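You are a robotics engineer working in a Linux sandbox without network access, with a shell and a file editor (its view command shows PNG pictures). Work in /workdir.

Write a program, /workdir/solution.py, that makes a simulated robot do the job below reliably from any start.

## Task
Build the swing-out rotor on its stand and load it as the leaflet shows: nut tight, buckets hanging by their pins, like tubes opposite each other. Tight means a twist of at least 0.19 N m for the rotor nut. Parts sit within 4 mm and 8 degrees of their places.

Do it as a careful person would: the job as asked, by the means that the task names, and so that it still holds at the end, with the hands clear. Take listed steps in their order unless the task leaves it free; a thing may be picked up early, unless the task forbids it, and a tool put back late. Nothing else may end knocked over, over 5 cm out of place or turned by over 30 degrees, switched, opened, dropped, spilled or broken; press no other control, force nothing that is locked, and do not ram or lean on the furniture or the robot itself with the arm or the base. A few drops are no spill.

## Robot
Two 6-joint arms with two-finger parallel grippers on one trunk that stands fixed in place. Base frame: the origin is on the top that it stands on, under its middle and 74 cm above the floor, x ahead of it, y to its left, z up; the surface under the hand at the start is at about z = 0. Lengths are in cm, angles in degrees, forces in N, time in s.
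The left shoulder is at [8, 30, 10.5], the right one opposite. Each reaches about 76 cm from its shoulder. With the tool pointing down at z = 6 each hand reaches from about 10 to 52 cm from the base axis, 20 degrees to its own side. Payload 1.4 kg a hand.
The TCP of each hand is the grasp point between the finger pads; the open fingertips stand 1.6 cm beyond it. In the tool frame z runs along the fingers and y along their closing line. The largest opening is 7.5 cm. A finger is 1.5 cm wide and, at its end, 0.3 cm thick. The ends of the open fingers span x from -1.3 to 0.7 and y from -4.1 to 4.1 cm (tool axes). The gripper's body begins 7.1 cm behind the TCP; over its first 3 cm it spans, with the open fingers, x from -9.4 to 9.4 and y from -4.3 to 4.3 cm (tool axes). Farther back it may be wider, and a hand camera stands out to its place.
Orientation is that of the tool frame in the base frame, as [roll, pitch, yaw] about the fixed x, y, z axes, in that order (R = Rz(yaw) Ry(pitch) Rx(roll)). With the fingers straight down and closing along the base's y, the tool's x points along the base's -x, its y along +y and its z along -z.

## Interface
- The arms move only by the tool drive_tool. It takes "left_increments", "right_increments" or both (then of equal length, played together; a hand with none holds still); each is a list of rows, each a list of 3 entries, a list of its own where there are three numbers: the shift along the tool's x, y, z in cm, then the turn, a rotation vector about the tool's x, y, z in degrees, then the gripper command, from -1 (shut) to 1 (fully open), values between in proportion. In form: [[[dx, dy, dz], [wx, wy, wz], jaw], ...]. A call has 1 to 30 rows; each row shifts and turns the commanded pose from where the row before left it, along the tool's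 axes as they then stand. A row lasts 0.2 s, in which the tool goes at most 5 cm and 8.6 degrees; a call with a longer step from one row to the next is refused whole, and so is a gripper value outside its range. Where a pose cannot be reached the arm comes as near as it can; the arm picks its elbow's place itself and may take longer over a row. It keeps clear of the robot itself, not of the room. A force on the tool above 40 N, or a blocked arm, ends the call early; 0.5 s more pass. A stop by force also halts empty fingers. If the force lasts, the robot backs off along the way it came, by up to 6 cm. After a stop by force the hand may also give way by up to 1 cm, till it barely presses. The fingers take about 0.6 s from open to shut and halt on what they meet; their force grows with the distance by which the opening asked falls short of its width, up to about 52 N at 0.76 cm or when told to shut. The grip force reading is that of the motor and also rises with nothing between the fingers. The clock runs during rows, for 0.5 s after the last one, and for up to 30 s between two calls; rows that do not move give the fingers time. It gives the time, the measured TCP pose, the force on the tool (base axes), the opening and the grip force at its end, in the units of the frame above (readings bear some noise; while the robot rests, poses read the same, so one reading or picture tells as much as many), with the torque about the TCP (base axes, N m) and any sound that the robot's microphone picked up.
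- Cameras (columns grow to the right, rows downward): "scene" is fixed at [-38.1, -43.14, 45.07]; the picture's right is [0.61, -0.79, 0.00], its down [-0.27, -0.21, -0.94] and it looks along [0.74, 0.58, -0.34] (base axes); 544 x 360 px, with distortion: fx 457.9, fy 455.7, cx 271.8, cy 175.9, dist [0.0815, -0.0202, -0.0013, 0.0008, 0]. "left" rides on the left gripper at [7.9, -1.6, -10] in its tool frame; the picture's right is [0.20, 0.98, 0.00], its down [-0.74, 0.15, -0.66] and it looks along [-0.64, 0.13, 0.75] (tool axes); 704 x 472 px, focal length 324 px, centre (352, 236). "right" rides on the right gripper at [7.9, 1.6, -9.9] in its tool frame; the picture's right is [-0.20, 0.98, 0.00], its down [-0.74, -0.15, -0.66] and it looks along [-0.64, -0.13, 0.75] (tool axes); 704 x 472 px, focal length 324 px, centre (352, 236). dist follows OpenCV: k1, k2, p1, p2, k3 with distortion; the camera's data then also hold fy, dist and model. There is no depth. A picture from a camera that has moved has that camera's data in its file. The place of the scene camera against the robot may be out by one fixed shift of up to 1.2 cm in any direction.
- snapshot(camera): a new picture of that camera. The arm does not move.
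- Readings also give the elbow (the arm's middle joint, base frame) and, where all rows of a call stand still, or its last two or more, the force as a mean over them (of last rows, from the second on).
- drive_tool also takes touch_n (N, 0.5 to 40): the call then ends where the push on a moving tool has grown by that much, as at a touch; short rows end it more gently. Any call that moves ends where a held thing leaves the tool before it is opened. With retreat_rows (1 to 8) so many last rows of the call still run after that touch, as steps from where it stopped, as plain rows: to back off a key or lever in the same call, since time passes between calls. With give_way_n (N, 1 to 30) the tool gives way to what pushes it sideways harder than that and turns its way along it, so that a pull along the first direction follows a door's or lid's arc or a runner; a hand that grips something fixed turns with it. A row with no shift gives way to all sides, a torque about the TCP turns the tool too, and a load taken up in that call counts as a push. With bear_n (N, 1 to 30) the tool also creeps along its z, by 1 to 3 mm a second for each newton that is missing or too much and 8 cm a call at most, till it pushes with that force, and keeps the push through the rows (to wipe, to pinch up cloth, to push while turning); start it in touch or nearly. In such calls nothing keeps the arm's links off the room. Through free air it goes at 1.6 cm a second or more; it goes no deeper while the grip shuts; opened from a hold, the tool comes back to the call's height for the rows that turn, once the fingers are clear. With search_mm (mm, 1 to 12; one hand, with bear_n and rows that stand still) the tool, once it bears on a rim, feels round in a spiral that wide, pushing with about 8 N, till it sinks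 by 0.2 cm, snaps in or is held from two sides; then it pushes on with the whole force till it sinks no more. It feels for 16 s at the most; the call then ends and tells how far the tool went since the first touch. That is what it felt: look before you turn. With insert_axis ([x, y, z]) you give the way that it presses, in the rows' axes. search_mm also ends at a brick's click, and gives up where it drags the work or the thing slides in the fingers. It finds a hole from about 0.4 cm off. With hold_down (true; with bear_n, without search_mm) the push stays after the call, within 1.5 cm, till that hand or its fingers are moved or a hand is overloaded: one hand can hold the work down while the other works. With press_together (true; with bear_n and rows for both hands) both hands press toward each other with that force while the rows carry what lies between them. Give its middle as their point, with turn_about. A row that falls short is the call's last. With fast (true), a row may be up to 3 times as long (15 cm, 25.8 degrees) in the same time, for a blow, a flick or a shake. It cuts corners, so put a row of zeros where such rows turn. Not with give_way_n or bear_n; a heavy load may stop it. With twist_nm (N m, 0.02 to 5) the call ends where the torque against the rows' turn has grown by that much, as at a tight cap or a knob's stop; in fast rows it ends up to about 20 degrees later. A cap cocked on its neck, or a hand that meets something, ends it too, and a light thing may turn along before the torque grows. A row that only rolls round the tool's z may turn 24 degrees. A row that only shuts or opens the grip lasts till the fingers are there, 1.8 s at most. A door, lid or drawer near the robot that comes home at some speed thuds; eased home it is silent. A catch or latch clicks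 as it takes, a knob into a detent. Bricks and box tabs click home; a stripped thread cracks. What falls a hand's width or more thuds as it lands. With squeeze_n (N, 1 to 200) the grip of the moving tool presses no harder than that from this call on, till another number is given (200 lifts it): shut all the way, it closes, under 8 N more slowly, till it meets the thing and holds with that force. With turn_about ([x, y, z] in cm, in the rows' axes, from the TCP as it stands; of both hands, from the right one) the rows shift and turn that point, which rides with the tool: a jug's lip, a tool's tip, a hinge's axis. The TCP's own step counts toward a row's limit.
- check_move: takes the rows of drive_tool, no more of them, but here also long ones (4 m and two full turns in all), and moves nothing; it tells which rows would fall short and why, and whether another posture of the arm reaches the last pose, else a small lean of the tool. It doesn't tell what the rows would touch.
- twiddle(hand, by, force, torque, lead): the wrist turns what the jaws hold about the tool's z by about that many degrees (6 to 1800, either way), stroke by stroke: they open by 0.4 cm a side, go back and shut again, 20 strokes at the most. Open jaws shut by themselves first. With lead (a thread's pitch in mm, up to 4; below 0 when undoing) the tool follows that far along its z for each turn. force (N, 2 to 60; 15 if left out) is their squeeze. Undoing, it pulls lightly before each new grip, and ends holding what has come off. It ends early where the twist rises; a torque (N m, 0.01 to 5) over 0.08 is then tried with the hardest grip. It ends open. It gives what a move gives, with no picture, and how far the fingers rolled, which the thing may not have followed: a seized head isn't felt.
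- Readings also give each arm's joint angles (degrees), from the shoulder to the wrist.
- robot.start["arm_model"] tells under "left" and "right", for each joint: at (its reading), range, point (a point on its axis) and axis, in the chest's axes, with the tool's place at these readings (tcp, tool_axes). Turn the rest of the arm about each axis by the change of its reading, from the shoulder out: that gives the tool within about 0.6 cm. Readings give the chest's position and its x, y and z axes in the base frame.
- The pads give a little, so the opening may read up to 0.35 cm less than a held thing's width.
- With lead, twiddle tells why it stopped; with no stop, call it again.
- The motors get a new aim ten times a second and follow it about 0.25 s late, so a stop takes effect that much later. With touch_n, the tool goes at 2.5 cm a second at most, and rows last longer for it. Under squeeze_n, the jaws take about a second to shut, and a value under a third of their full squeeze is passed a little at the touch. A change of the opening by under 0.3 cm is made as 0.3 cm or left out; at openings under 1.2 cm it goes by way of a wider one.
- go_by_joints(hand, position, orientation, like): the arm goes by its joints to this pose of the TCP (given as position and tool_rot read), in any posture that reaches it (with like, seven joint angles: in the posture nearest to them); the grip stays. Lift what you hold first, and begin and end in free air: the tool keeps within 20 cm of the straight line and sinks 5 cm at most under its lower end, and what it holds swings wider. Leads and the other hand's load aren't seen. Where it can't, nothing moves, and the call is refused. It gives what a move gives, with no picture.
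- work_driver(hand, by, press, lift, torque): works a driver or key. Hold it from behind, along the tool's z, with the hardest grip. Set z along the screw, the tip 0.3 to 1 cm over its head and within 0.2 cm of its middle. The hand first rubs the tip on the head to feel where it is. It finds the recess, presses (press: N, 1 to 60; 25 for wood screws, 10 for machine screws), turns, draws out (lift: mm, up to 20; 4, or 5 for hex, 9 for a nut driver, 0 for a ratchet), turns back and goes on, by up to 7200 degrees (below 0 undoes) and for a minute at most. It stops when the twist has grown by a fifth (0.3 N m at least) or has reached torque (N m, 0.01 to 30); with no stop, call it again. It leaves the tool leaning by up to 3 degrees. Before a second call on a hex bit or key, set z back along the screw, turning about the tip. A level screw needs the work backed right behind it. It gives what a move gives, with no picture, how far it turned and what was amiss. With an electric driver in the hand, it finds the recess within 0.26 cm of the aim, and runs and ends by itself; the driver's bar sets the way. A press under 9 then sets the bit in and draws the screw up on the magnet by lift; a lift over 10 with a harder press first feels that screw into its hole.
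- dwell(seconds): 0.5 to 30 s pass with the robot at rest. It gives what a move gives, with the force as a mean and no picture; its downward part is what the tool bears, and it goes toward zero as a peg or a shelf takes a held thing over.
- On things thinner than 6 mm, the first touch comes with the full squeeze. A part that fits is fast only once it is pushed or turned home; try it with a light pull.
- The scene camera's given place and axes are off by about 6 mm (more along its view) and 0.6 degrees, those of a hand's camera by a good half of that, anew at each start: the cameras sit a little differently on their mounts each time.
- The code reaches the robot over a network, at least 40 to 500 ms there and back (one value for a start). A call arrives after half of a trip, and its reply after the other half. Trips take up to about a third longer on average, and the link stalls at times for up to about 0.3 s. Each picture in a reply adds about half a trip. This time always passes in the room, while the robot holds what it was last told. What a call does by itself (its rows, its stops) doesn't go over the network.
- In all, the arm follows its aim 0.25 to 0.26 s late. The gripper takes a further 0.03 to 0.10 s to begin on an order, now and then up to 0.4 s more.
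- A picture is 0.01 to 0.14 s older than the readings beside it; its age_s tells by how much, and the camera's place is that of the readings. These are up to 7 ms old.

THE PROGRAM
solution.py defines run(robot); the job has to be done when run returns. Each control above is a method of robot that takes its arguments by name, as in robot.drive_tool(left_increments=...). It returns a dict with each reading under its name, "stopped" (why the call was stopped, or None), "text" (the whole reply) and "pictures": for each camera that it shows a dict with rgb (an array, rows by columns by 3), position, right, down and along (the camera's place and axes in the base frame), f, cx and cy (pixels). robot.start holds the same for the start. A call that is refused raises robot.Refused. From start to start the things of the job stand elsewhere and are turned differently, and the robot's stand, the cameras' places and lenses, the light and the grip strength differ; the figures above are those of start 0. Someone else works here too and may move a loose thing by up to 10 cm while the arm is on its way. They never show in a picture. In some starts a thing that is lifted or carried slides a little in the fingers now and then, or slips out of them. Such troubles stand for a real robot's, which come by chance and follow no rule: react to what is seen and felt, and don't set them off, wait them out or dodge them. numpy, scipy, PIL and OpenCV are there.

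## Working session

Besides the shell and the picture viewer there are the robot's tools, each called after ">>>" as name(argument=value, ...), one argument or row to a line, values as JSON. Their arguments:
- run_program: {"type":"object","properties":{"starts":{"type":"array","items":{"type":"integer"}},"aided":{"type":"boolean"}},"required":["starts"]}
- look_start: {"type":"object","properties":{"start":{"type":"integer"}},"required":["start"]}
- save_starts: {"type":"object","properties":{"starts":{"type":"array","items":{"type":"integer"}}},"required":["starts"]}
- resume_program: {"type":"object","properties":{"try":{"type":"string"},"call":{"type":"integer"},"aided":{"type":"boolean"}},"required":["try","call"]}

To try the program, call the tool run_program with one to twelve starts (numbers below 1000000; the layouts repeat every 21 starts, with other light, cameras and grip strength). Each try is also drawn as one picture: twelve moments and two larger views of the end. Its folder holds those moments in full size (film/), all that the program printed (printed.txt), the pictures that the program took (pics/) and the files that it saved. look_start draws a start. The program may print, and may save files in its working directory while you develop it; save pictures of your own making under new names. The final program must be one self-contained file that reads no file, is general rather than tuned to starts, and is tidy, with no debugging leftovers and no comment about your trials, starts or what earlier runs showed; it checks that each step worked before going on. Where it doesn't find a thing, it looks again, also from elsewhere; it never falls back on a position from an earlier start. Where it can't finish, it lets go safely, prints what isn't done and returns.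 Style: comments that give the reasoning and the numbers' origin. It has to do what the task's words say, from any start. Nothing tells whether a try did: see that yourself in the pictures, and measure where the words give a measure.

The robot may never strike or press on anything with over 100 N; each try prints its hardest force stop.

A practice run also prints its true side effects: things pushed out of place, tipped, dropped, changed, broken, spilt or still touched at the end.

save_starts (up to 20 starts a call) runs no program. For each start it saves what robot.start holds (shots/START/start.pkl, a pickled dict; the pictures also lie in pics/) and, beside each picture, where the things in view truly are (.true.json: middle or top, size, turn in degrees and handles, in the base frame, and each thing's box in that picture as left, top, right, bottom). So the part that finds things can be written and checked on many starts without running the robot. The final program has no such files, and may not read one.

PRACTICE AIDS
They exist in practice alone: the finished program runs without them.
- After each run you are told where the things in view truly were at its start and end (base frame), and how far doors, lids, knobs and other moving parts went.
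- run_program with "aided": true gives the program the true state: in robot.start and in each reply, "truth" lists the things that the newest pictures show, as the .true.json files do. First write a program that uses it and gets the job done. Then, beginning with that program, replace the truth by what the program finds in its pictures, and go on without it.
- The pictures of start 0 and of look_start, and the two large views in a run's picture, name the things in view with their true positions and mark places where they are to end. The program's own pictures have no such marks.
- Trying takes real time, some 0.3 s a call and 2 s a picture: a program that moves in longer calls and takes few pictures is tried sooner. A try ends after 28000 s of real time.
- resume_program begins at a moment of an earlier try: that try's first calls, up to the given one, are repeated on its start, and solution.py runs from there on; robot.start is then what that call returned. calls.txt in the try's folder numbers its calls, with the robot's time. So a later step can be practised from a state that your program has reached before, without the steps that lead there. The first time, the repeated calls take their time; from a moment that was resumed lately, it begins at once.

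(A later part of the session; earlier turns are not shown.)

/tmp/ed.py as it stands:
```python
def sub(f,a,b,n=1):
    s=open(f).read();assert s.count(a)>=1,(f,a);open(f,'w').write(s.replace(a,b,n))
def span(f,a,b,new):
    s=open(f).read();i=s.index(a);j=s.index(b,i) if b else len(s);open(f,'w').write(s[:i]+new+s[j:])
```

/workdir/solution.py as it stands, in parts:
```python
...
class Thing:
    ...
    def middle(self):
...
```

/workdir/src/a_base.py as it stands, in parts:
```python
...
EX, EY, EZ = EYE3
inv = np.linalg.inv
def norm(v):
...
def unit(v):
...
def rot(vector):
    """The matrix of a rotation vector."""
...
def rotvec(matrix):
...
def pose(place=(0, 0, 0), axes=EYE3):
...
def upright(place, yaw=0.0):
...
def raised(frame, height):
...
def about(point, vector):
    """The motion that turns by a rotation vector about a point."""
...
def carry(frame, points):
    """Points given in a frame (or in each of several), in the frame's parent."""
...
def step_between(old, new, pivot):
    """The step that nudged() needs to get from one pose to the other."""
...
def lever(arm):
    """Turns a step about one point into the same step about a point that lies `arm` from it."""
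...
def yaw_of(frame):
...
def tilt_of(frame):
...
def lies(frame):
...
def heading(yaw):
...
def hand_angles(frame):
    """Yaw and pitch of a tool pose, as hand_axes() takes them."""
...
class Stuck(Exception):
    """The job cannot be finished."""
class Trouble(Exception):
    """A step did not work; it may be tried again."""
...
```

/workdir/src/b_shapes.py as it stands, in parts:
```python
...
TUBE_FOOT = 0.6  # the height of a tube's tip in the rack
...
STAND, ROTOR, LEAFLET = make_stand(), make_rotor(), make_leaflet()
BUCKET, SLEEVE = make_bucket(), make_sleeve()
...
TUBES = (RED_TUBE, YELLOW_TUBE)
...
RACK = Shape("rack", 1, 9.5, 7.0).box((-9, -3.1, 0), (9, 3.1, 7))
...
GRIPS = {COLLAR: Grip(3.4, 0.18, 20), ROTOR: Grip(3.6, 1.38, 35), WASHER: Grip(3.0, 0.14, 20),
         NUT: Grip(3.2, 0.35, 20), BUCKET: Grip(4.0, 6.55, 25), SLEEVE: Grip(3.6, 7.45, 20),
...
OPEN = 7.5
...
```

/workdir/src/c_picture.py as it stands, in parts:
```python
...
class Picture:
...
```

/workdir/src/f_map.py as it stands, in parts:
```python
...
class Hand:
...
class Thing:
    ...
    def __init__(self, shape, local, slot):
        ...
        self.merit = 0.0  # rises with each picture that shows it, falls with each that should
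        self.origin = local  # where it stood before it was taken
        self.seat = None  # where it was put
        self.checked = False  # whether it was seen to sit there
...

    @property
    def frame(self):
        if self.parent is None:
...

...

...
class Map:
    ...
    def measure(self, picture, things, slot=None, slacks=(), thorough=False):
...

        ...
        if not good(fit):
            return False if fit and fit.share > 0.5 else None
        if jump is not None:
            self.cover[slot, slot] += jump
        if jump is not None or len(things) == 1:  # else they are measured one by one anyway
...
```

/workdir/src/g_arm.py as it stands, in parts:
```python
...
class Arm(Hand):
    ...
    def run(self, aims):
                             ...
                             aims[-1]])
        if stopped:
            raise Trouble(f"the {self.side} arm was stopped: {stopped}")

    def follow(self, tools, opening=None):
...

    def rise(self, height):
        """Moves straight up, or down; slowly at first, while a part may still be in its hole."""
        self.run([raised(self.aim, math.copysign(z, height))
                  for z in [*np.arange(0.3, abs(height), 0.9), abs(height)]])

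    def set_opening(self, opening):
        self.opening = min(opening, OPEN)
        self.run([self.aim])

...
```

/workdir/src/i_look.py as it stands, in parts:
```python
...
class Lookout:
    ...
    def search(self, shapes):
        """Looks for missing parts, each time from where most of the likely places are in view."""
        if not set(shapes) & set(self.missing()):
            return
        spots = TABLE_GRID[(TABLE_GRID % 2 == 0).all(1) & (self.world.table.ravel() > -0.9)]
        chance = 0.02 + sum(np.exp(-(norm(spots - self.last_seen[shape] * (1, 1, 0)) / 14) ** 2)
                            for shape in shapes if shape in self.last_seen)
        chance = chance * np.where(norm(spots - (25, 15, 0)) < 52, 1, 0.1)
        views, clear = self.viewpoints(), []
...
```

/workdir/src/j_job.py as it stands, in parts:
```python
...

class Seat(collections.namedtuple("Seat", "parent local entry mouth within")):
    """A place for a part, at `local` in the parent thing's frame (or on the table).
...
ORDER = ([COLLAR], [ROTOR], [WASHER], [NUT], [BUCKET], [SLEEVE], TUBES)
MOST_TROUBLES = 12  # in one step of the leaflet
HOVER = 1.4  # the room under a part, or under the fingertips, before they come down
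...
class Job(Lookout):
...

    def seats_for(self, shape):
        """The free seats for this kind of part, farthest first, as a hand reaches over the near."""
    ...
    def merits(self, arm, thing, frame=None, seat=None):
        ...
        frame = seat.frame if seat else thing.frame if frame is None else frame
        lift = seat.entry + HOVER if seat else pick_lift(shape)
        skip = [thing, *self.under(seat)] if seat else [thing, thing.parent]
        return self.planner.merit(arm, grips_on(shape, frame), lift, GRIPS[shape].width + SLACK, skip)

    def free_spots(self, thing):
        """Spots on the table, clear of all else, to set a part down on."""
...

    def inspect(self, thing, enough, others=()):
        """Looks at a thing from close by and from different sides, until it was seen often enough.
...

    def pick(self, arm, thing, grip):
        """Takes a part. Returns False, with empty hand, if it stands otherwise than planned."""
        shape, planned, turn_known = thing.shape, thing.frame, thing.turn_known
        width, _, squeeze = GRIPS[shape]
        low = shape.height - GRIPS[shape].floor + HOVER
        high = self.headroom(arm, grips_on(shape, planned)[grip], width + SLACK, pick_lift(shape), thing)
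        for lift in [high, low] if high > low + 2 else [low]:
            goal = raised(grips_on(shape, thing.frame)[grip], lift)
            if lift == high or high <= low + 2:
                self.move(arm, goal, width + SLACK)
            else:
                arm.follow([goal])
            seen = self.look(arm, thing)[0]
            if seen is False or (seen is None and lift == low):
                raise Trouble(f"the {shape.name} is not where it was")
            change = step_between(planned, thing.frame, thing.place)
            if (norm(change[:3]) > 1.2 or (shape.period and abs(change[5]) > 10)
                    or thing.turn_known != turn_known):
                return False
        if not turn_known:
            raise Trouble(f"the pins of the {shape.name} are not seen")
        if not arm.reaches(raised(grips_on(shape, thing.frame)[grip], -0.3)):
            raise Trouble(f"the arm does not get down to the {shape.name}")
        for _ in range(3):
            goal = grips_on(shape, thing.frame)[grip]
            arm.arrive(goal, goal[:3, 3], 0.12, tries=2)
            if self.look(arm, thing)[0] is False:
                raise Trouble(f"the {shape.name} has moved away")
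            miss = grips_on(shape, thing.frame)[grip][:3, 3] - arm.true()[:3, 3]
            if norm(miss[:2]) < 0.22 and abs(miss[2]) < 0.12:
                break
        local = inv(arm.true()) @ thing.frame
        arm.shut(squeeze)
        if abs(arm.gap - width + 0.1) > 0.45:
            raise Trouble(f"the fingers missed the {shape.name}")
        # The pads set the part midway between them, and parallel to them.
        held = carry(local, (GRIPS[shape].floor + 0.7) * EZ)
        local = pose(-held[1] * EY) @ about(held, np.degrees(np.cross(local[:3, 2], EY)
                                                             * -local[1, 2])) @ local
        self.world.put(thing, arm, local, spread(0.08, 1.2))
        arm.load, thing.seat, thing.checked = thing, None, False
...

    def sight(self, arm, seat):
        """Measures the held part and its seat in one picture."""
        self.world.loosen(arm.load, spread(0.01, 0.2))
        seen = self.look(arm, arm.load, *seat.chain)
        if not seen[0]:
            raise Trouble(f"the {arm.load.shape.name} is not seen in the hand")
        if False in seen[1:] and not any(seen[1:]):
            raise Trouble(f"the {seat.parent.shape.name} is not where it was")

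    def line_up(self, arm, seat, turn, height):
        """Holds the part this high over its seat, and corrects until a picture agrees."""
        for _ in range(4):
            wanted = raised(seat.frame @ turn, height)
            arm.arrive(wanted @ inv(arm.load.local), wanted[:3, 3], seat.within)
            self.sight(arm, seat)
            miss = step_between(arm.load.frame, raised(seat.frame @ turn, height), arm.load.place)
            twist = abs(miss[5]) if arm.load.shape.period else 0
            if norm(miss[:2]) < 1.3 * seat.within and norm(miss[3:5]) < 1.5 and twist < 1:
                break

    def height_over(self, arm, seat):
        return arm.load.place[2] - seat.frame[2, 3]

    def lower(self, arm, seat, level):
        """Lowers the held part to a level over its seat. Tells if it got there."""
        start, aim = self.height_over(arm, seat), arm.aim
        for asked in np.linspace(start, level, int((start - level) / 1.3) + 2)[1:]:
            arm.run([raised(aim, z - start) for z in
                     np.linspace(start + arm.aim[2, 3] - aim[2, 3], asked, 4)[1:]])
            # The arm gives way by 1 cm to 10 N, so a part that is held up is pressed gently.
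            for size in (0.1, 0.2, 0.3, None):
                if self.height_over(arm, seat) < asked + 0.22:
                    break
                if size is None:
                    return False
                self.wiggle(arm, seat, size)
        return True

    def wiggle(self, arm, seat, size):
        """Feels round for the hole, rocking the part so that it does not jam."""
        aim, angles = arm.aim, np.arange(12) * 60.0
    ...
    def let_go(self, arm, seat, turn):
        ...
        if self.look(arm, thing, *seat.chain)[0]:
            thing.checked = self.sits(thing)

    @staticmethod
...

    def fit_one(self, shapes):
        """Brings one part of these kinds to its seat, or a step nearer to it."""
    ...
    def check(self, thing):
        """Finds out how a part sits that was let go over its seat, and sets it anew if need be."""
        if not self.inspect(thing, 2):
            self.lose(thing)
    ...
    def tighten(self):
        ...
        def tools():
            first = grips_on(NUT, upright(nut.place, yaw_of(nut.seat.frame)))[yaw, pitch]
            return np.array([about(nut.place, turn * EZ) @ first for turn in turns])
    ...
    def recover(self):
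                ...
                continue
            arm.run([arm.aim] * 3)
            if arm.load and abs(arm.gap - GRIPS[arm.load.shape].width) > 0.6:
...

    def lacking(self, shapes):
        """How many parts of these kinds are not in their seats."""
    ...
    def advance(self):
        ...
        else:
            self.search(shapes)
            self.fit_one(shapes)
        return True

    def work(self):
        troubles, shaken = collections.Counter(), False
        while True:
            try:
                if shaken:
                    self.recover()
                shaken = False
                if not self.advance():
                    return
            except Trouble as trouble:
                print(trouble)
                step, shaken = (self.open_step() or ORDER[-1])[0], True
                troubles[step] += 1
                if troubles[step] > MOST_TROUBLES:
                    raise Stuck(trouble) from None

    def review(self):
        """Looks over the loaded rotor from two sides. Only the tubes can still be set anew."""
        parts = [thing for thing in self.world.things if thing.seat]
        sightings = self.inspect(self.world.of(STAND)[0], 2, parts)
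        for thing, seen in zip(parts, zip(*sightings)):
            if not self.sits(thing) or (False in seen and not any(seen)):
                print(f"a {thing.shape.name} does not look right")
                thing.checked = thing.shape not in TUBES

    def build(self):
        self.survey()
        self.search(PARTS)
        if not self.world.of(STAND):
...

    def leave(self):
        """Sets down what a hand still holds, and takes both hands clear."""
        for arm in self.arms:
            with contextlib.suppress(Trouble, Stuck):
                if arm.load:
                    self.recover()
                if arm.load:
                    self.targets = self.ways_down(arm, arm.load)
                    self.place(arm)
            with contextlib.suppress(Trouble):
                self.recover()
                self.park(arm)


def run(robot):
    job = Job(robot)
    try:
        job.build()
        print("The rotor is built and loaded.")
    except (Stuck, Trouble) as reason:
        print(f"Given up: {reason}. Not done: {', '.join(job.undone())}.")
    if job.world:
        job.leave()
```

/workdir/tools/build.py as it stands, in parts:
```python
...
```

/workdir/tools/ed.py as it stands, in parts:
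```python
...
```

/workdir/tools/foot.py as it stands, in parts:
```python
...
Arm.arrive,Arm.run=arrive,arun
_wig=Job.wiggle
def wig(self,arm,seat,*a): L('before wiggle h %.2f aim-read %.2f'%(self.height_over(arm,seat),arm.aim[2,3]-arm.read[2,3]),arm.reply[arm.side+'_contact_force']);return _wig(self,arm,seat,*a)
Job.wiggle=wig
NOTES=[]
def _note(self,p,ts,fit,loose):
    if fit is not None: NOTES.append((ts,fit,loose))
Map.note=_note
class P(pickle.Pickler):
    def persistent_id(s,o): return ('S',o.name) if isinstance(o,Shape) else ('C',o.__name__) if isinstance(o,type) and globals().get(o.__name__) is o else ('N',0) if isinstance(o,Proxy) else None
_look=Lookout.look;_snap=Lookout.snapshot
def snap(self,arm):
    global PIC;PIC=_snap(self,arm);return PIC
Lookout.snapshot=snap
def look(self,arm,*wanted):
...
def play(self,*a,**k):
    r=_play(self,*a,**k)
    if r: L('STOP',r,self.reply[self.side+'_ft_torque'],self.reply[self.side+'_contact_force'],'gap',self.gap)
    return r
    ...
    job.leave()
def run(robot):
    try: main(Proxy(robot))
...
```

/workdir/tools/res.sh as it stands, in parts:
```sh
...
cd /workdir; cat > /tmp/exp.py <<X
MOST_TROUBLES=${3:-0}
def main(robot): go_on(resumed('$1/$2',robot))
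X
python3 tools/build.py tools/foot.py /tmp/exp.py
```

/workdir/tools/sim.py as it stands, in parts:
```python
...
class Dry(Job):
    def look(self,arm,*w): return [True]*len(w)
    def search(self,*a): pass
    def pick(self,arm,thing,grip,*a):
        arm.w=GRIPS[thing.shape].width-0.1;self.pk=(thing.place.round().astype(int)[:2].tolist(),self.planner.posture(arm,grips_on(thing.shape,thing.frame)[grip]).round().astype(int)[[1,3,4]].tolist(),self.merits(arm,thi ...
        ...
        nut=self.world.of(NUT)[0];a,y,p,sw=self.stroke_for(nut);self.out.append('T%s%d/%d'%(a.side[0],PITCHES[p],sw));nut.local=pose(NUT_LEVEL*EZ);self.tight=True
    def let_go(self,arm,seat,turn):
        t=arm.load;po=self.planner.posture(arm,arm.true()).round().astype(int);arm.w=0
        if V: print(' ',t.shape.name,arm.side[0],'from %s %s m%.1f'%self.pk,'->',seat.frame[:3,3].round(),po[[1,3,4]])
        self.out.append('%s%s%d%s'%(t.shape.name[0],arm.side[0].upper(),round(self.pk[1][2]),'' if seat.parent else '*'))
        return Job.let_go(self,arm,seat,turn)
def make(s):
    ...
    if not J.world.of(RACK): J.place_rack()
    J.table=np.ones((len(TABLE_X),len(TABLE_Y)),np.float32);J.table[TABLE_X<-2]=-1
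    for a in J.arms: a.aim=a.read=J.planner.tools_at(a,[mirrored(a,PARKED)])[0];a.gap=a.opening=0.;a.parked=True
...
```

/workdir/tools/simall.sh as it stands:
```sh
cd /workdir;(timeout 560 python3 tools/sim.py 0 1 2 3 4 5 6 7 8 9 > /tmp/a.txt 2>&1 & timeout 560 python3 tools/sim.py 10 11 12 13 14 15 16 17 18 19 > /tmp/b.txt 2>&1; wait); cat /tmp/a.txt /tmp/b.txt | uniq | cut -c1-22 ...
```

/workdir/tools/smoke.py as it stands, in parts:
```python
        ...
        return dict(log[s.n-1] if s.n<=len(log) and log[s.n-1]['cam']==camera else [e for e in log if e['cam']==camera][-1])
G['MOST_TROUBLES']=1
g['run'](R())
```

```bash
cd /workdir && python3 - <<'E'
exec(open('/workdir/tools/ed.py').read())
A,B,C,F,G,H,I,J=['src/%s.py'%n for n in 'a_base b_shapes c_picture f_map g_arm h_plan i_look j_job'.split()]
span(J,'class Seat(','    @property\n    def chain','''class Seat(collections.namedtuple("Seat", "parent local entry mouth within keyed", defaults=[True])):
    """A place for a part, at `local` in the parent thing's frame (or on the table).

    The part passes over the parent when it is `entry` higher, and begins to fit at `mouth`
    higher, where it should be `within` that much of the middle. If `keyed`, its turn matters.
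    """

    @property
    def frame(self):
        """Upright under the mouth, even if the parent is a bucket that hangs a little askew."""
        if not self.parent:
            return self.local
        frame = self.parent.frame @ self.local
        return upright(carry(frame, self.mouth * EZ) - self.mouth * EZ, yaw_of(frame))

    @property
    def deep(self):
        """Whether it is a long smooth bore, which guides the part by itself."""
        return self.mouth > 5

''')
span(J,'MOST_TROUBLES = ','    def seats_for','''SPARE_ROUNDS = 14  # for troubles, in each step of the leaflet
HOVER = 1.4  # the room under a part, or under the fingertips, before they come down


def clearance(shape, frame):
    """How high a hand rises from its grip for the fingertips to be well over the part."""
    return HOVER + (shape.radius + 0.8 if lies(frame) else shape.height - GRIPS[shape].floor)


def pick_lift(shape, frame):
    """How high a hand stands over its grip to look, and to draw the part out."""
    return RACK.height + 1 if shape in TUBES and not lies(frame) else clearance(shape, frame)


def spot_at(frame, keyed=False):
    """A place on the table to set a part down on for a while."""
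    return Seat(None, frame, 0.5, 0.0, 0.5, keyed)


def home_of(thing):
    """The place where a part stands now: on the table, or in a hole of the rack."""
    frame, depth = upright(thing.place, yaw_of(thing.frame)), RACK.height - TUBE_FOOT
    return Seat(None, frame, depth + 0.5, depth, 0.15) if thing.shape in TUBES else spot_at(frame)


def slant_cost(shape, pitch):
    """What a hand's pitch costs in fitting a part: the camera must look down on the close fits.

    Past 33 degrees it loses sight of a tube's tip, but that finds its hole from 5 mm off.
    """
    cost = np.where(pitch > 33, 3.0, 0.0) if shape in TUBES else np.where(pitch > 47, np.inf, 0.0)
    return np.where((pitch < -25) | (pitch > 78), np.inf, cost)


class Job(Lookout):
    inspected = tight = reviewed = False
    fruitless = 0  # searches
    targets = ()  # the seats still to try for the held part, the best first
    target = None  # the one that it is being fitted into

''')
sub(J,'''        lift = seat.entry + HOVER if seat else pick_lift(shape)
''','''        lift = seat.entry + HOVER if seat else pick_lift(shape, frame)
''')
span(J,'    def free_spots(','    def inspect(','''    def free_spots(self, thing, radius):
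        """Spots on the table with this much room and some to spare, to set a part down on."""
        width = int(4 * radius + 8)
        table = cv2.blur(self.world.table, (width, width)).ravel()
        spots = TABLE_GRID[(table > -0.1) & (TABLE_GRID % 2 == 0).all(1)]
        for other in self.world.things:
            if other is not thing:
                spots = spots[other.distance(spots) > radius + 3.5 + 3 * (other.shape is STAND)]
        return spots[norm(spots - MAST_PLACE) > 14 + radius]

    def handovers(self, thing, period, picks, ends):
        """Options, as plan() lists them, to set a part down for the other hand or a better grip."""
        last = max(self.arms, key=lambda arm: ends[arm].max())
        spots = self.free_spots(thing, thing.shape.radius)
        for arm in (arm for arm in self.arms if np.isfinite(picks[arm].max())):
            cost = sum((norm(spots - each.linkage.base * (1, 1, 0)) - best) ** 2
                       for each, best in ((last, 28), (arm, 33 + 10 * (arm is last))))
            for _ in range(min(5, len(spots))):
                spot = spots[cost.argmin()]
                cost[norm(spots - spot) < 5] = np.inf
                there = {each: self.merits(each, thing, upright(spot)) for each in {arm, last}}
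                for k in range(int(period // 10) or 1):
                    put, take = (np.roll(there[each], -k, 0) if period else
                                 over_turns(there[each], 0) for each in (arm, last))
                    rest = (take + ends[last]).max() / 2 - 2.5
                    yield ((picks[arm] + over_turns(put, period)) / 2 + rest, arm,
                           spot_at(upright(spot, YAWS[k]), period > 0))

    def plan(self, thing, seat):
        """The best way to take a part toward its seat: merit, arm, grip and where it goes next."""
        shape, fallen = thing.shape, lies(thing.frame)
        period = shape.period if thing.turn_known else 0
        picks = {arm: self.merits(arm, thing) for arm in self.arms}
        tools = grips_on(shape, thing.frame)
        for arm, tool in thing.failed:
            apart = norm(rotvec((tools @ inv(tool)).reshape(-1, 4, 4))).reshape(tools.shape[:2])
            picks[arm] -= 3 * np.exp(-(apart / 25) ** 2)
        ends = {arm: over_turns(self.merits(arm, thing, seat=seat), period)
                - slant_cost(shape, PITCHES) for arm in self.arms}
        if fallen:  # to stand it up the hand tips by a right angle, and should then slant little
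            final = LYING_PITCHES + np.c_[[90, -90]]
            for arm, end in ends.items():
                if shape in TUBES:
                    ends[arm] = np.interp(final, PITCHES, np.maximum(end.max(0), -20), -20, -20)
                else:  # with the head behind the hand, the fingers' broad side would meet a pin
                    ends[arm] = -(abs(final) + (final < 0) * (12 + 40 * (shape is BUCKET))) / 4
        options = [(picks[arm] + ends[arm], arm, seat) for arm in self.arms]
        if shape not in TUBES and not fallen and max(merits.max() for merits, *_ in options) < 4:
            options += self.handovers(thing, period, picks, ends)
        merits, arm, target = max(options, key=lambda option: option[0].max())
        return merits.max(), arm, np.unravel_index(merits.argmax(), merits.shape), target

''')
span(J,'    def pick(','    def sight(','''    def pick(self, arm, thing, grip):
        """Takes a part. Returns False, with empty hand, if it stands otherwise than planned."""
        shape, planned, turn_known = thing.shape, thing.frame, thing.turn_known
        width, floor, squeeze = GRIPS[shape]
        low = clearance(shape, planned)
        high = self.headroom(arm, grips_on(shape, planned)[grip], width + SLACK,
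                             pick_lift(shape, planned), thing)
        for k, lift in enumerate([high, low] if high > low + 2 else [low]):
            goal = raised(grips_on(shape, thing.frame)[grip], lift)
            if k == 0:
                self.move(arm, goal, width + SLACK)
            else:
                arm.follow([goal])
            seen = self.look(arm, thing)[0]
            if seen is False or (seen is None and lift == low):
                raise Trouble(f"the {shape.name} is not where it was")
            change = step_between(planned, thing.frame, thing.landmark)
            turned = (shape.period or lies(planned)) and abs(change[5]) > 10
            if norm(change[:3]) > 1.2 or turned or thing.turn_known != turn_known:
                return False
        if not turn_known and not lies(planned):
            raise Trouble(f"the pins of the {shape.name} are not seen")
        if not arm.reaches(raised(grips_on(shape, thing.frame)[grip], -0.3)):
            raise Trouble(f"the arm does not get down to the {shape.name}")
        for _ in range(3):
            goal = grips_on(shape, thing.frame)[grip]
            arm.arrive(goal, goal[:3, 3], 0.12, tries=2)
            if self.look(arm, thing)[0] is False:
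                raise Trouble(f"the {shape.name} has moved away")
            miss = grips_on(shape, thing.frame)[grip][:3, 3] - arm.true()[:3, 3]
            if norm(miss[:2]) < 0.22 and abs(miss[2]) < 0.12:
                break
        local = inv(arm.true()) @ thing.frame
        arm.shut(squeeze)
        if abs(arm.gap - width + 0.1) > 0.45:
            raise Trouble(f"the fingers missed the {shape.name}")
        # The pads set the part midway between them, and parallel to them.
        held, from_pads = carry(local, (floor + 0.7) * EZ), lever(-(floor + 0.7) * EZ)
        straighten = about(held, np.degrees(np.cross(local[:3, 2], EY) * -local[1, 2]))
        self.world.put(thing, arm, pose(-held[1] * EY) @ straighten @ local,
                       from_pads @ spread(0.08, 2.0 if shape in TUBES else 1.2) @ from_pads.T)
        arm.load, thing.seat, thing.checked, self.target = thing, None, False, None
        arm.rise(high)
        return True

    def turned(self, arm, seat):
        """The seat in the turn in which the held part is best brought there; None if it can't be."""
        shape, local = arm.load.shape, arm.load.local
        if seat.mouth and slant_cost(shape, math.degrees(math.atan2(-local[0, 2], -local[2, 2]))) > 9:
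            return None
        turns = pose(axes=rot(np.outer(np.arange(0, 360, seat.keyed and shape.period or 10), EZ)))
        merits = self.planner.merit(arm, seat.frame @ turns @ inv(local), seat.entry + HOVER,
                                    arm.gap + 1.0, self.under(seat))
        if not np.isfinite(merits.max()):
            return None
        return seat._replace(local=seat.local @ turns[merits.argmax()])

    def bring(self, arm, seat):
        """Brings the held part over its seat. Returns the seat in the turn that is to be used."""
        tool = raised(seat.frame @ inv(arm.load.local), seat.entry + HOVER)
        if seat.parent and not seat.in_view(arm, tool):
            # A long part in a slanting hand hides its seat, so first look from farther back.
            ahead = heading(hand_angles(tool)[0])
            views = np.array([pose(up * EZ - back * ahead) @ tool
                              for back in (3, 6, 9, 12, 15) for up in (0, 1.5, 3, 5, -3)])
            good = ((self.planner.leeway(arm, views) > 2)
                    & (self.planner.room(arm, views, arm.gap, arm.load) > 0.6)
                    & [seat.in_view(arm, view) for view in views])
            if good.any():
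                self.move(arm, views[good.argmax()])
                self.sight(arm, seat)
        for _ in range(2):  # once more if the part or its seat turns out to have shifted
            seat = self.target = self.turned(arm, seat)
            if not seat:
                raise Trouble(f"the {arm.load.shape.name} has slid too far in the fingers")
            self.move(arm, raised(seat.frame @ inv(arm.load.local), seat.entry + HOVER))
            self.sight(arm, seat)
            miss = step_between(arm.load.frame, raised(seat.frame, seat.entry + HOVER),
                                arm.load.place)
            if norm(miss[:3]) < 1.2 and norm(miss[3:5]) < 4:
                break
        return seat

''')
span(J,'    def sight(','    def fit_one(','''    def sight(self, arm, seat):
        """Measures the held part and its seat in one picture."""
        self.world.loosen(arm.load, 0.001 * slacks_of(arm.load)[0] + spread(0.01, 0.1))
        seen = self.look(arm, arm.load, *seat.chain)
        if seen[0] is False:  # it may have swung far
            self.world.loosen(arm.load, 8 * slacks_of(arm.load)[0])
            seen = self.look(arm, arm.load, *seat.chain)
        if not seen[0] and seat.mouth:  # unseen, it can only be set down on the table
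            self.targets = [each for k, each in enumerate(self.targets) if k < 1 or not each.mouth]
            raise Trouble(f"the {arm.load.shape.name} is not seen in the hand")
        if False in seen[1:] and not any(seen[1:]):
            raise Trouble(f"the {seat.parent.shape.name} is not where it was")

    def line_up(self, arm, seat, height):
        """Holds the part this high over its seat, and corrects until a picture agrees."""
        for _ in range(4):
            wanted = raised(seat.frame, height)
            arm.arrive(wanted @ inv(arm.load.local), wanted[:3, 3], seat.within)
            self.sight(arm, seat)
            miss = step_between(arm.load.frame, raised(seat.frame, height), arm.load.place)
            twist = abs(miss[5]) if arm.load.shape.period and seat.mouth else 0
            if norm(miss[:2]) < 1.3 * seat.within and norm(miss[3:5]) < 1.5 and twist < 1:
                break

    @staticmethod
    def height_over(arm, seat):
        return arm.load.landmark[2] - carry(seat.frame, arm.load.shape.landmark)[2]

    def lower(self, arm, seat, level):
        """Lowers the held part to a level over its seat. Tells if it got there."""
        start = self.height_over(arm, seat)
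        for asked in np.linspace(start, level, max(int((start - level) / 1.3), 0) + 2)[1:]:
            arm.sink(self.height_over(arm, seat) - asked)
            # The arm gives way by 1 cm to 10 N, so a part that is held up is pressed gently.
            for size in (0.1, 0.2, 0.3, None):
                height = self.height_over(arm, seat)
                if height < asked + 0.22:
                    break
                if size is None:
                    return False
                self.wiggle(arm, size)
                if height < seat.mouth - 0.2:  # it is in its hole, so friction holds it back
                    arm.sink(np.clip(self.height_over(arm, seat) - asked, 0, 0.35))
        return True

    @staticmethod
    def wiggle(arm, size):
        """Feels round for the hole, rocking the part so that it does not jam."""
        aim, place, angles = arm.aim, arm.load.place, np.arange(12) * 60.0
        rocked = arm.shake(aim, place, 1.2 * np.sin(np.radians(angles * 1.5 + 45)))
        twists = 16 * size * (arm.load.shape.period > 0) * np.sin(np.radians(angles / 2))
        arm.run([*(pose(size * heading(angle)) @ about(place, twist * EZ) @ each
                   for angle, twist, each in zip(angles, twists, rocked)), aim])

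    def push_home(self, arm, seat):
        """Lowers a part that is lined up all the way. Tells if it went in."""
        thing = arm.load
        if not self.lower(arm, seat, max(seat.mouth - 0.7, 0)):
            return False
        # A part slides the last millimetre of a deep bore by itself. One that was held up may have
        # slid between the fingers instead, and a tube swings aside unfelt, so it is checked early.
        for level in [seat.mouth - 2] * (thing.shape in TUBES) + [0.1 if seat.deep else -0.05]:
            self.lower(arm, seat, level)
            seen = self.look(arm, thing, *seat.chain)[0]
            aside = norm(carry(inv(thing.frame) @ seat.frame, seat.mouth * EZ)[:2])
            if (seen is False or aside > 0.7
                    or self.height_over(arm, seat) > level + (0.5 if seat.deep else 0.35)):
                return False
        return True

    def insert(self, arm, seat):
        """Puts the held part into its seat. Returns the seat in the turn that the part has."""
        seat = self.bring(arm, seat)
        if not seat.mouth:
            self.line_up(arm, seat, 0.7)
            arm.sink(self.height_over(arm, seat) + 0.2)
            return seat
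        for _ in range(3):
            if seat.entry > seat.mouth + 1:
                self.line_up(arm, seat._replace(within=0.12), seat.entry + 0.3)
            self.line_up(arm, seat, seat.mouth + 0.2 + seat.within)
            if self.push_home(arm, seat):
                return seat
            arm.rise(max(seat.mouth + 0.5 - self.height_over(arm, seat), 0.3))
            self.sight(arm, seat)
        raise Trouble(f"the {arm.load.shape.name} does not go into its place")

    def note_released(self, arm, seat):
        thing, arm.load = arm.load, None
        thing.seat, thing.merit = seat if seat.parent else None, 1.0
        self.world.put(thing, seat.parent, seat.local, play_of(thing.shape) if seat.parent
                       else resting(thing.shape, seat.local, 0.4))

    def let_go(self, arm, seat):
        """Opens, draws back, and looks how the part sits."""
        thing = arm.load
        arm.set_opening(arm.gap + 1.1)
        self.note_released(arm, seat)
        arm.rise(clearance(thing.shape, thing.frame))
        if self.look(arm, thing, *seat.chain)[0]:
            thing.checked = self.sits(thing)

    @staticmethod
    def sits(thing):
        """Whether a part is in its seat, by a stricter measure than the task's 4 mm and 8 degrees."""
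        if not thing.seat:
            return False
        off = carry(thing.local, thing.shape.landmark) - carry(thing.seat.local, thing.shape.landmark)
        return norm(off[:2]) < 0.3 and off[2] < 0.3 and (thing.seat.deep or tilt_of(thing.local) < 5)

    def ways_down(self, arm):
        """Spots in easy reach for the held part: to stand on, or to lie on, ready for a new grip."""
        shape, base = arm.load.shape, arm.linkage.base * (1, 1, 0)

        def some(radius):
            spots = self.free_spots(arm.load, radius)
            cost = abs(norm(spots - base) - 32) + 0.2 * norm(spots - self.world.of(STAND)[0].place)
            return spots[np.argsort(cost + 12 * self.planner.random.random(len(spots)))[:25]]

        standing, lying = [spot_at(upright(spot)) for spot in some(shape.radius)], []
        for spot in some(shape.height / 2 - 1.5) if shape.fallen else ():
            # The wrist tips back far enough for the next grip only if the part lies across the arm.
            for axis in shape.fallen.axes[abs(shape.fallen.axes @ unit(spot - base) - 0.2) < 0.09]:
                tip = rot(math.degrees(math.acos(axis[2])) * unit(np.cross(EZ, axis)))
                lying.append(spot_at(pose(spot + shape.fallen.level * EZ, tip) @ pose(-shape.middle)))
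        return lying + standing if shape in TUBES else standing + lying

    def place(self, arm):
        """Puts the held part into the first of its targets that this grip allows, or down."""
        for targets in (self.targets, self.ways_down(arm)):
            while targets:
                seat = self.turned(arm, targets.pop(0))
                if seat:
                    return self.let_go(arm, self.insert(arm, seat))
        raise Trouble(f"there is no place to put the {arm.load.shape.name}")

    def transfer(self, thing, seat):
        """Brings a part to a seat, or a step nearer to it. Tells if there is a way to do so."""
        merit, arm, grip, target = self.plan(thing, seat)
        if not np.isfinite(merit):
            return False
        tool = grips_on(thing.shape, thing.frame)[grip]
        if not thing.parent and not lies(thing.frame):
            thing.homes = [home_of(thing)]
        # If the target will not do, another seat may; else the part is put back and taken anew.
        self.targets = [target, target, *self.seats_for(thing.shape), *thing.homes]
        try:
            if self.pick(arm, thing, grip):
                self.place(arm)
        except Trouble:
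            thing.failed.append((arm, tool))
            self.inspected &= thing.shape is not ROTOR  # the shaft's turn may be mistaken
            raise
        return True

''')
span(J,'''        if not self.inspect(thing, 2):''','''        thing.checked = self.sits(thing)
        if not thing.checked:''','''        if not self.inspect(thing, 2):  # it may have stayed at the mouth
            self.world.put(thing, thing.parent, raised(thing.seat.local, thing.seat.mouth), ASKEW)
            if not self.inspect(thing, 2):
                self.lose(thing)
                raise Trouble(f"the {thing.shape.name} is not in its place")
''')
sub(J,'yaw_of(nut.seat.frame)','yaw_of(nut.parent.frame)')
span(J,'''            arm.run([arm.aim] * 3)''','    def lacking(','''            arm.play([arm.aim] * 3)
            if arm.load and not arm.holds():
                seat = self.target
                if seat and norm(arm.load.place[:2] - seat.frame[:2, 3]) < 1:
                    self.note_released(arm, seat)  # it may well have dropped into its place
                else:
                    self.lose(arm.load)
                    arm.load = None
            if not arm.load and arm.opening == 0 and arm.gap > 0.4:
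                arm.set_opening(arm.gap + 1.1)
            lifts = np.arange(0.5, 12, 0.5)
            tools = raised(arm.true(), lifts)
            room = np.minimum(self.planner.room(arm, tools, arm.gap, arm.load), 1.2)
            reached = np.cumprod(self.planner.leeway(arm, tools) > 1)
            arm.rise(lifts[np.argmax(np.where(reached, room + 0.3 * np.minimum(lifts, 3), -9))])

''')
sub(J,'''            self.search(shapes)
            self.fit_one''','''            if self.fruitless < 4 and not self.search(shapes):
                self.fruitless += 1
            self.fit_one''')
span(J,'    def work(','    def build(','''    def work(self):
        rounds, shaken = collections.Counter(), False
        while True:
            shapes = self.open_step() or TUBES
            rounds[shapes[0]] += 1
            if rounds[shapes[0]] > SPARE_ROUNDS + 3 * sum(shape.count for shape in shapes):
                raise Stuck("too much has gone wrong")
            try:
                if shaken:
                    self.recover()
                shaken = False
                if not self.advance():
                    return
            except Trouble as trouble:
                print(trouble)
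                shaken = True

    def review(self):
        """Looks over the loaded rotor from two sides. Only the tubes can still be set anew."""
        parts = [thing for thing in self.world.things if thing.seat]
        sightings = self.inspect(self.world.of(STAND)[0], 2, parts)
        for thing, seen in zip(parts, zip(*sightings)):
            gone = thing.shape in TUBES and False in seen and not any(seen)
            if gone or not self.sits(thing):
                print(f"a {thing.shape.name} does not look right")
                thing.checked = thing.shape not in TUBES

''')
span(J,'    def leave(','def run(robot)','''    def leave(self):
        """Sets down what a hand still holds, and takes both hands clear."""
        for arm in self.arms:
            self.targets = list(arm.load.homes) if arm.load else []
            for _ in range(3 * bool(arm.load)):
                with contextlib.suppress(Trouble):
                    self.recover()
                    if arm.load:
                        self.place(arm)
            if arm.load:  # all else has failed, so it is let go as low as there is room for
                lifts = np.arange(0, -20, -0.5)
                room = self.planner.room(arm, raised(arm.true(), lifts), arm.gap, arm.load)
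                with contextlib.suppress(Trouble):
                    arm.sink(-lifts[np.argmax(room < 0.3)])
                arm.load, arm.opening = None, min(arm.gap + 1.1, OPEN)
        for arm in 2 * self.arms:
            with contextlib.suppress(Trouble):
                self.recover()
                self.park(arm)


''')
sub(F,'''        self.origin = local  # where it stood before it was taken
''','''        self.homes = []  # where it stood before it was taken, if it did stand
''')
sub(G,'''        if stopped:
            raise Trouble(f"the {self.side} arm was stopped: {stopped}")
''','''        if self.load and not self.holds():
            raise Trouble(f"the {self.load.shape.name} has slipped out of the fingers")
        if stopped:
            raise Trouble(f"the {self.side} arm was stopped: {stopped}")

    def holds(self):
        """Whether the load is still between the fingers, if only by a narrower part of it."""
        return self.gap > 0.55 * GRIPS[self.load.shape].width
''')
span(G,'    def rise(','    def set_opening','''    def rise(self, height):
        """Moves straight up; slowly at first, while a part may still be in its hole."""
        self.run(raised(self.aim, np.r_[np.arange(0.3, height, 0.9), height]))

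    def sink(self, depth):
        self.run(raised(self.aim, np.linspace(0, -depth, int(abs(depth) / 0.4) + 3)[1:]))

''')
sub(I,'''each time from where most of the likely places are in view."""
        if not set(shapes) & set(self.missing()):
            return
''','''each time from where most of the likely places are in view.

        Tells if all parts of these kinds are then in the map.
        """
        if not set(shapes) & set(self.missing()):
            return True
''')
s=open(I).read().rstrip('\n');assert s.endswith('return');open(I,'w').write(s+' True\n        return False\n')
# ---- dev tools
T='tools/foot.py'
span(T,'_wig=Job.wiggle','class P(','''_wig=Job.wiggle
def wig(self,arm,*a): L('before wiggle h %.2f aim-read %.2f'%(self.height_over(arm,self.target),arm.aim[2,3]-arm.read[2,3]),arm.reply[arm.side+'_contact_force']);return _wig(arm,*a)
Job.wiggle=wig
NOTES=[];FITS=[];_try,_mea,_upd=Map.try_fit,Map.measure,Map.update
def tryf(self,*a): f=_try(self,*a);FITS.append([f,False]);return f
def upd(self,rows,info,pull):
    for f in FITS: f[1]=f[1] or (f[0] is not None and f[0].info is info)
    _upd(self,rows,info,pull)
def mea(self,p,ts,*a):
    FITS.clear();r=_mea(self,p,ts,*a)
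    NOTES.extend((ts,f,k>0) for k,(f,used) in enumerate(FITS) if f is not None and (k==0 or used));del NOTES[:-200];return r
Map.try_fit,Map.measure,Map.update=tryf,mea,upd
''')
sub(T,"'gap',self.gap)","'gap',self.gap,[l for l in self.reply['text'].split('\\n') if 'reach' in l])")
sub('tools/res.sh','MOST_TROUBLES=${3:-0}','SPARE_ROUNDS=${3:-14}')
sub('tools/smoke.py',"G['MOST_TROUBLES']=1","G['SPARE_ROUNDS']=0")
S='tools/sim.py'
sub(S,'def let_go(self,arm,seat,turn)','def let_go(self,arm,seat)');sub(S,'Job.let_go(self,arm,seat,turn)','Job.let_go(self,arm,seat)')
sub(S,'J.table=np.ones((len(TABLE_X),len(TABLE_Y)),np.float32);J.table[TABLE_X<-2]=-1','''J.world.table=np.ones((len(TABLE_X),len(TABLE_Y)),np.float32);J.world.table[TABLE_X<-2]=-1
    d=pickle.load(open('/tmp/tab%d.pkl'%s,'rb'));k=list(d);J.world.table=d[k[0]];J.world.find_wall()''')
sub(S,'def search(self,*a): pass','def search(self,*a): return True')
sub(S,';arm.w=0\n','\n');sub(S,'return Job.let_go(self,arm,seat)','Job.let_go(self,arm,seat);arm.w=0')
E
mkdir -p tools/tab && cp /tmp/tab*.pkl tools/tab/ && sed -i 's#/tmp/tab%d#/workdir/tools/tab/tab%d#' tools/sim.py && bash tools/simall.sh
```

```text
0 [35. 19.] [] cL6 rL6 wL36 nL6 Tl12/140 bL18 bL12 bL12 bL12 sL18 sL18 sL18 sL42 yL42 rR42 rL54 yL42 4s
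1 [28.  6.] [] cL6 rL6 wR18 nL18 Tl12/130 bL18 bL12 bL12 bL12 sL18 sR18 sL18 sR24 yR30 rR24 rR42 yR30 4s
2 [33. 16.] [] cL6 rL6 wL12 nL6 Tl6/110 bL12 bL12 bL12 bL12 sL18 sL18 sL18 sR36 yL24 rL30 rL36 yL24 4s
3 [31. 18.] [] cL36 rL6 wL6 nL6 Tl6/130 bL12 bL12 bL12 bL18 sL18 sL18 sL18 sL18 yL30 rR42 rL48 yL36 4s
4 [33.  8.] [] cR24 rL12 wL6 nL18 Tl12/110 bL18 bL18 bL18 bL30 sL24 sL18 sL36 sR24 yL36 rR30 rR48 yR30 4s
5 [33. 14.] [] cL6 rL6 wR30 nL24 Tl12/130 bL12 bL12 bL12 bL18 sL18 sL18 sL18 sL36 yR36 rR54 rR36 yR54 4s
6 [33. 18.] [] cL6 rL6 wL6 nL6 Tl6/120 bL12 bL12 bL12 bL24 sL18 sL18 sR36 sR30* sL18 yL30 rL42 rR42 yL36 5s
7 [33. 14.] [] cL6 rL6 wL24 nL12 Tl12/130 bL18 bL12 bL12 bL12 sL18 sL18 sL18 sL18 yL36 rR36 rL48 yL42 4s
8 [39. 22.] [] cL12 rL12 wL36 nL36 Tl12/120 bL18 bL36 bL36 bL48* bL12 sL24 sL18 sL18 sL18 yL30 rL30 rL24 yL24 4s
9 [40. 18.] [] cL12 rL12 wL12 nL12 Tl12/110 bL18 bL18 bL18 bL12 sL24 sL24 sL42 sR42 yL30 rL30 rL36 yL24 4s
10 [30.  2.] [] cR12 rL12 wL12 nR12 Tl18/130 bL18 bL18 bL18 bL12 sR24 sR18 sR30 sR24 yR30 rR24 rR36 yR30 4s
11 [38. 15.] [] cL6 rL12 wL6 nL12 Tl12/110 bL30 bL36 bL60* bL18 bL60* bL12 sL24 sL36 sL18 sL24 yL30 rL36 rL36 yL30 4s
12 [27. 16.] [] cR30 rL6 wL0 nL6 Tl6/130 bL12 bL12 bL12 bL12 sL18 sL18 sL18 sR36 yL30 rR30 rL54 yL42 4s
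13 [37. 11.] [] cL12 rL12 wL24 nL12 Tl12/100 bL18 bL18 bL12 bL24 sL24 sL24 sL42 sR30 yL30 rR36 rL54 yL36 4s
14 [28. 28.] [] cL12 rL6 wL6 nL12 Tl6/110 bL12 bL12 bL18 bL36 sL18 sL18 sL18 sR12* sL18 yL24 rL30 rL36 yL30 4s
15 [40. 15.] [] cL12 rL12 wL12 nL12 Tl12/90 bL18 bL18 bL18 bL18 sL24 sL24 sL18 sL18 yL36 rL48 rR42 yL42 4s
16 [37. 15.] [] cL6 rL12 wL6 nL6 Tl12/120 bL18 bL18 bL18 bL24 sL24 sL24 sL36 sR36 yL30 rL42 rL54 yL36 4s
17 [34. 14.] [] cL6 rL6 wL18 nL6 Tl12/130 bL12 bL12 bL12 bL12 sL18 sL24 sL30 sR30 yL24 rL30 rL36 yL24 4s
18 [30. 21.] [] cL6 rL6 wL0 nL12 Tl6/130 bL12 bL12 bL18 bL24 sL18 sL18 sL18 sL18 yL30 rL42 rL48 yL36 4s
19 [30. 16.] [] cL6 rL6 wL6 nL0 Tl6/130 bL12 bL12 bL18 bL12 sL18 sL18 sR30 sR12* sL18 yL24 rL36 rR36 yL30 5s
```

```bash
cd /workdir && python3 tools/build.py tools/foot.py && timeout 500 python3 tools/smoke.py | tail -8; tail -5 /tmp/smoke/dev.txt | cut -c1-200
```

```text
2493 lines
the fingers missed the collar
the fingers missed the collar
Given up: too much has gone wrong. Not done: 1 x collar, 1 x rotor, 1 x washer, 1 x nut, 4 x bucket, 4 x sleeve, 2 x red tube, 2 x yellow tube, tightening the nut.
  78  recover ->  
  80  recover ->  
  80  recover ->  
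  80  recover ->  
  80  cpu 70 pics 33
```

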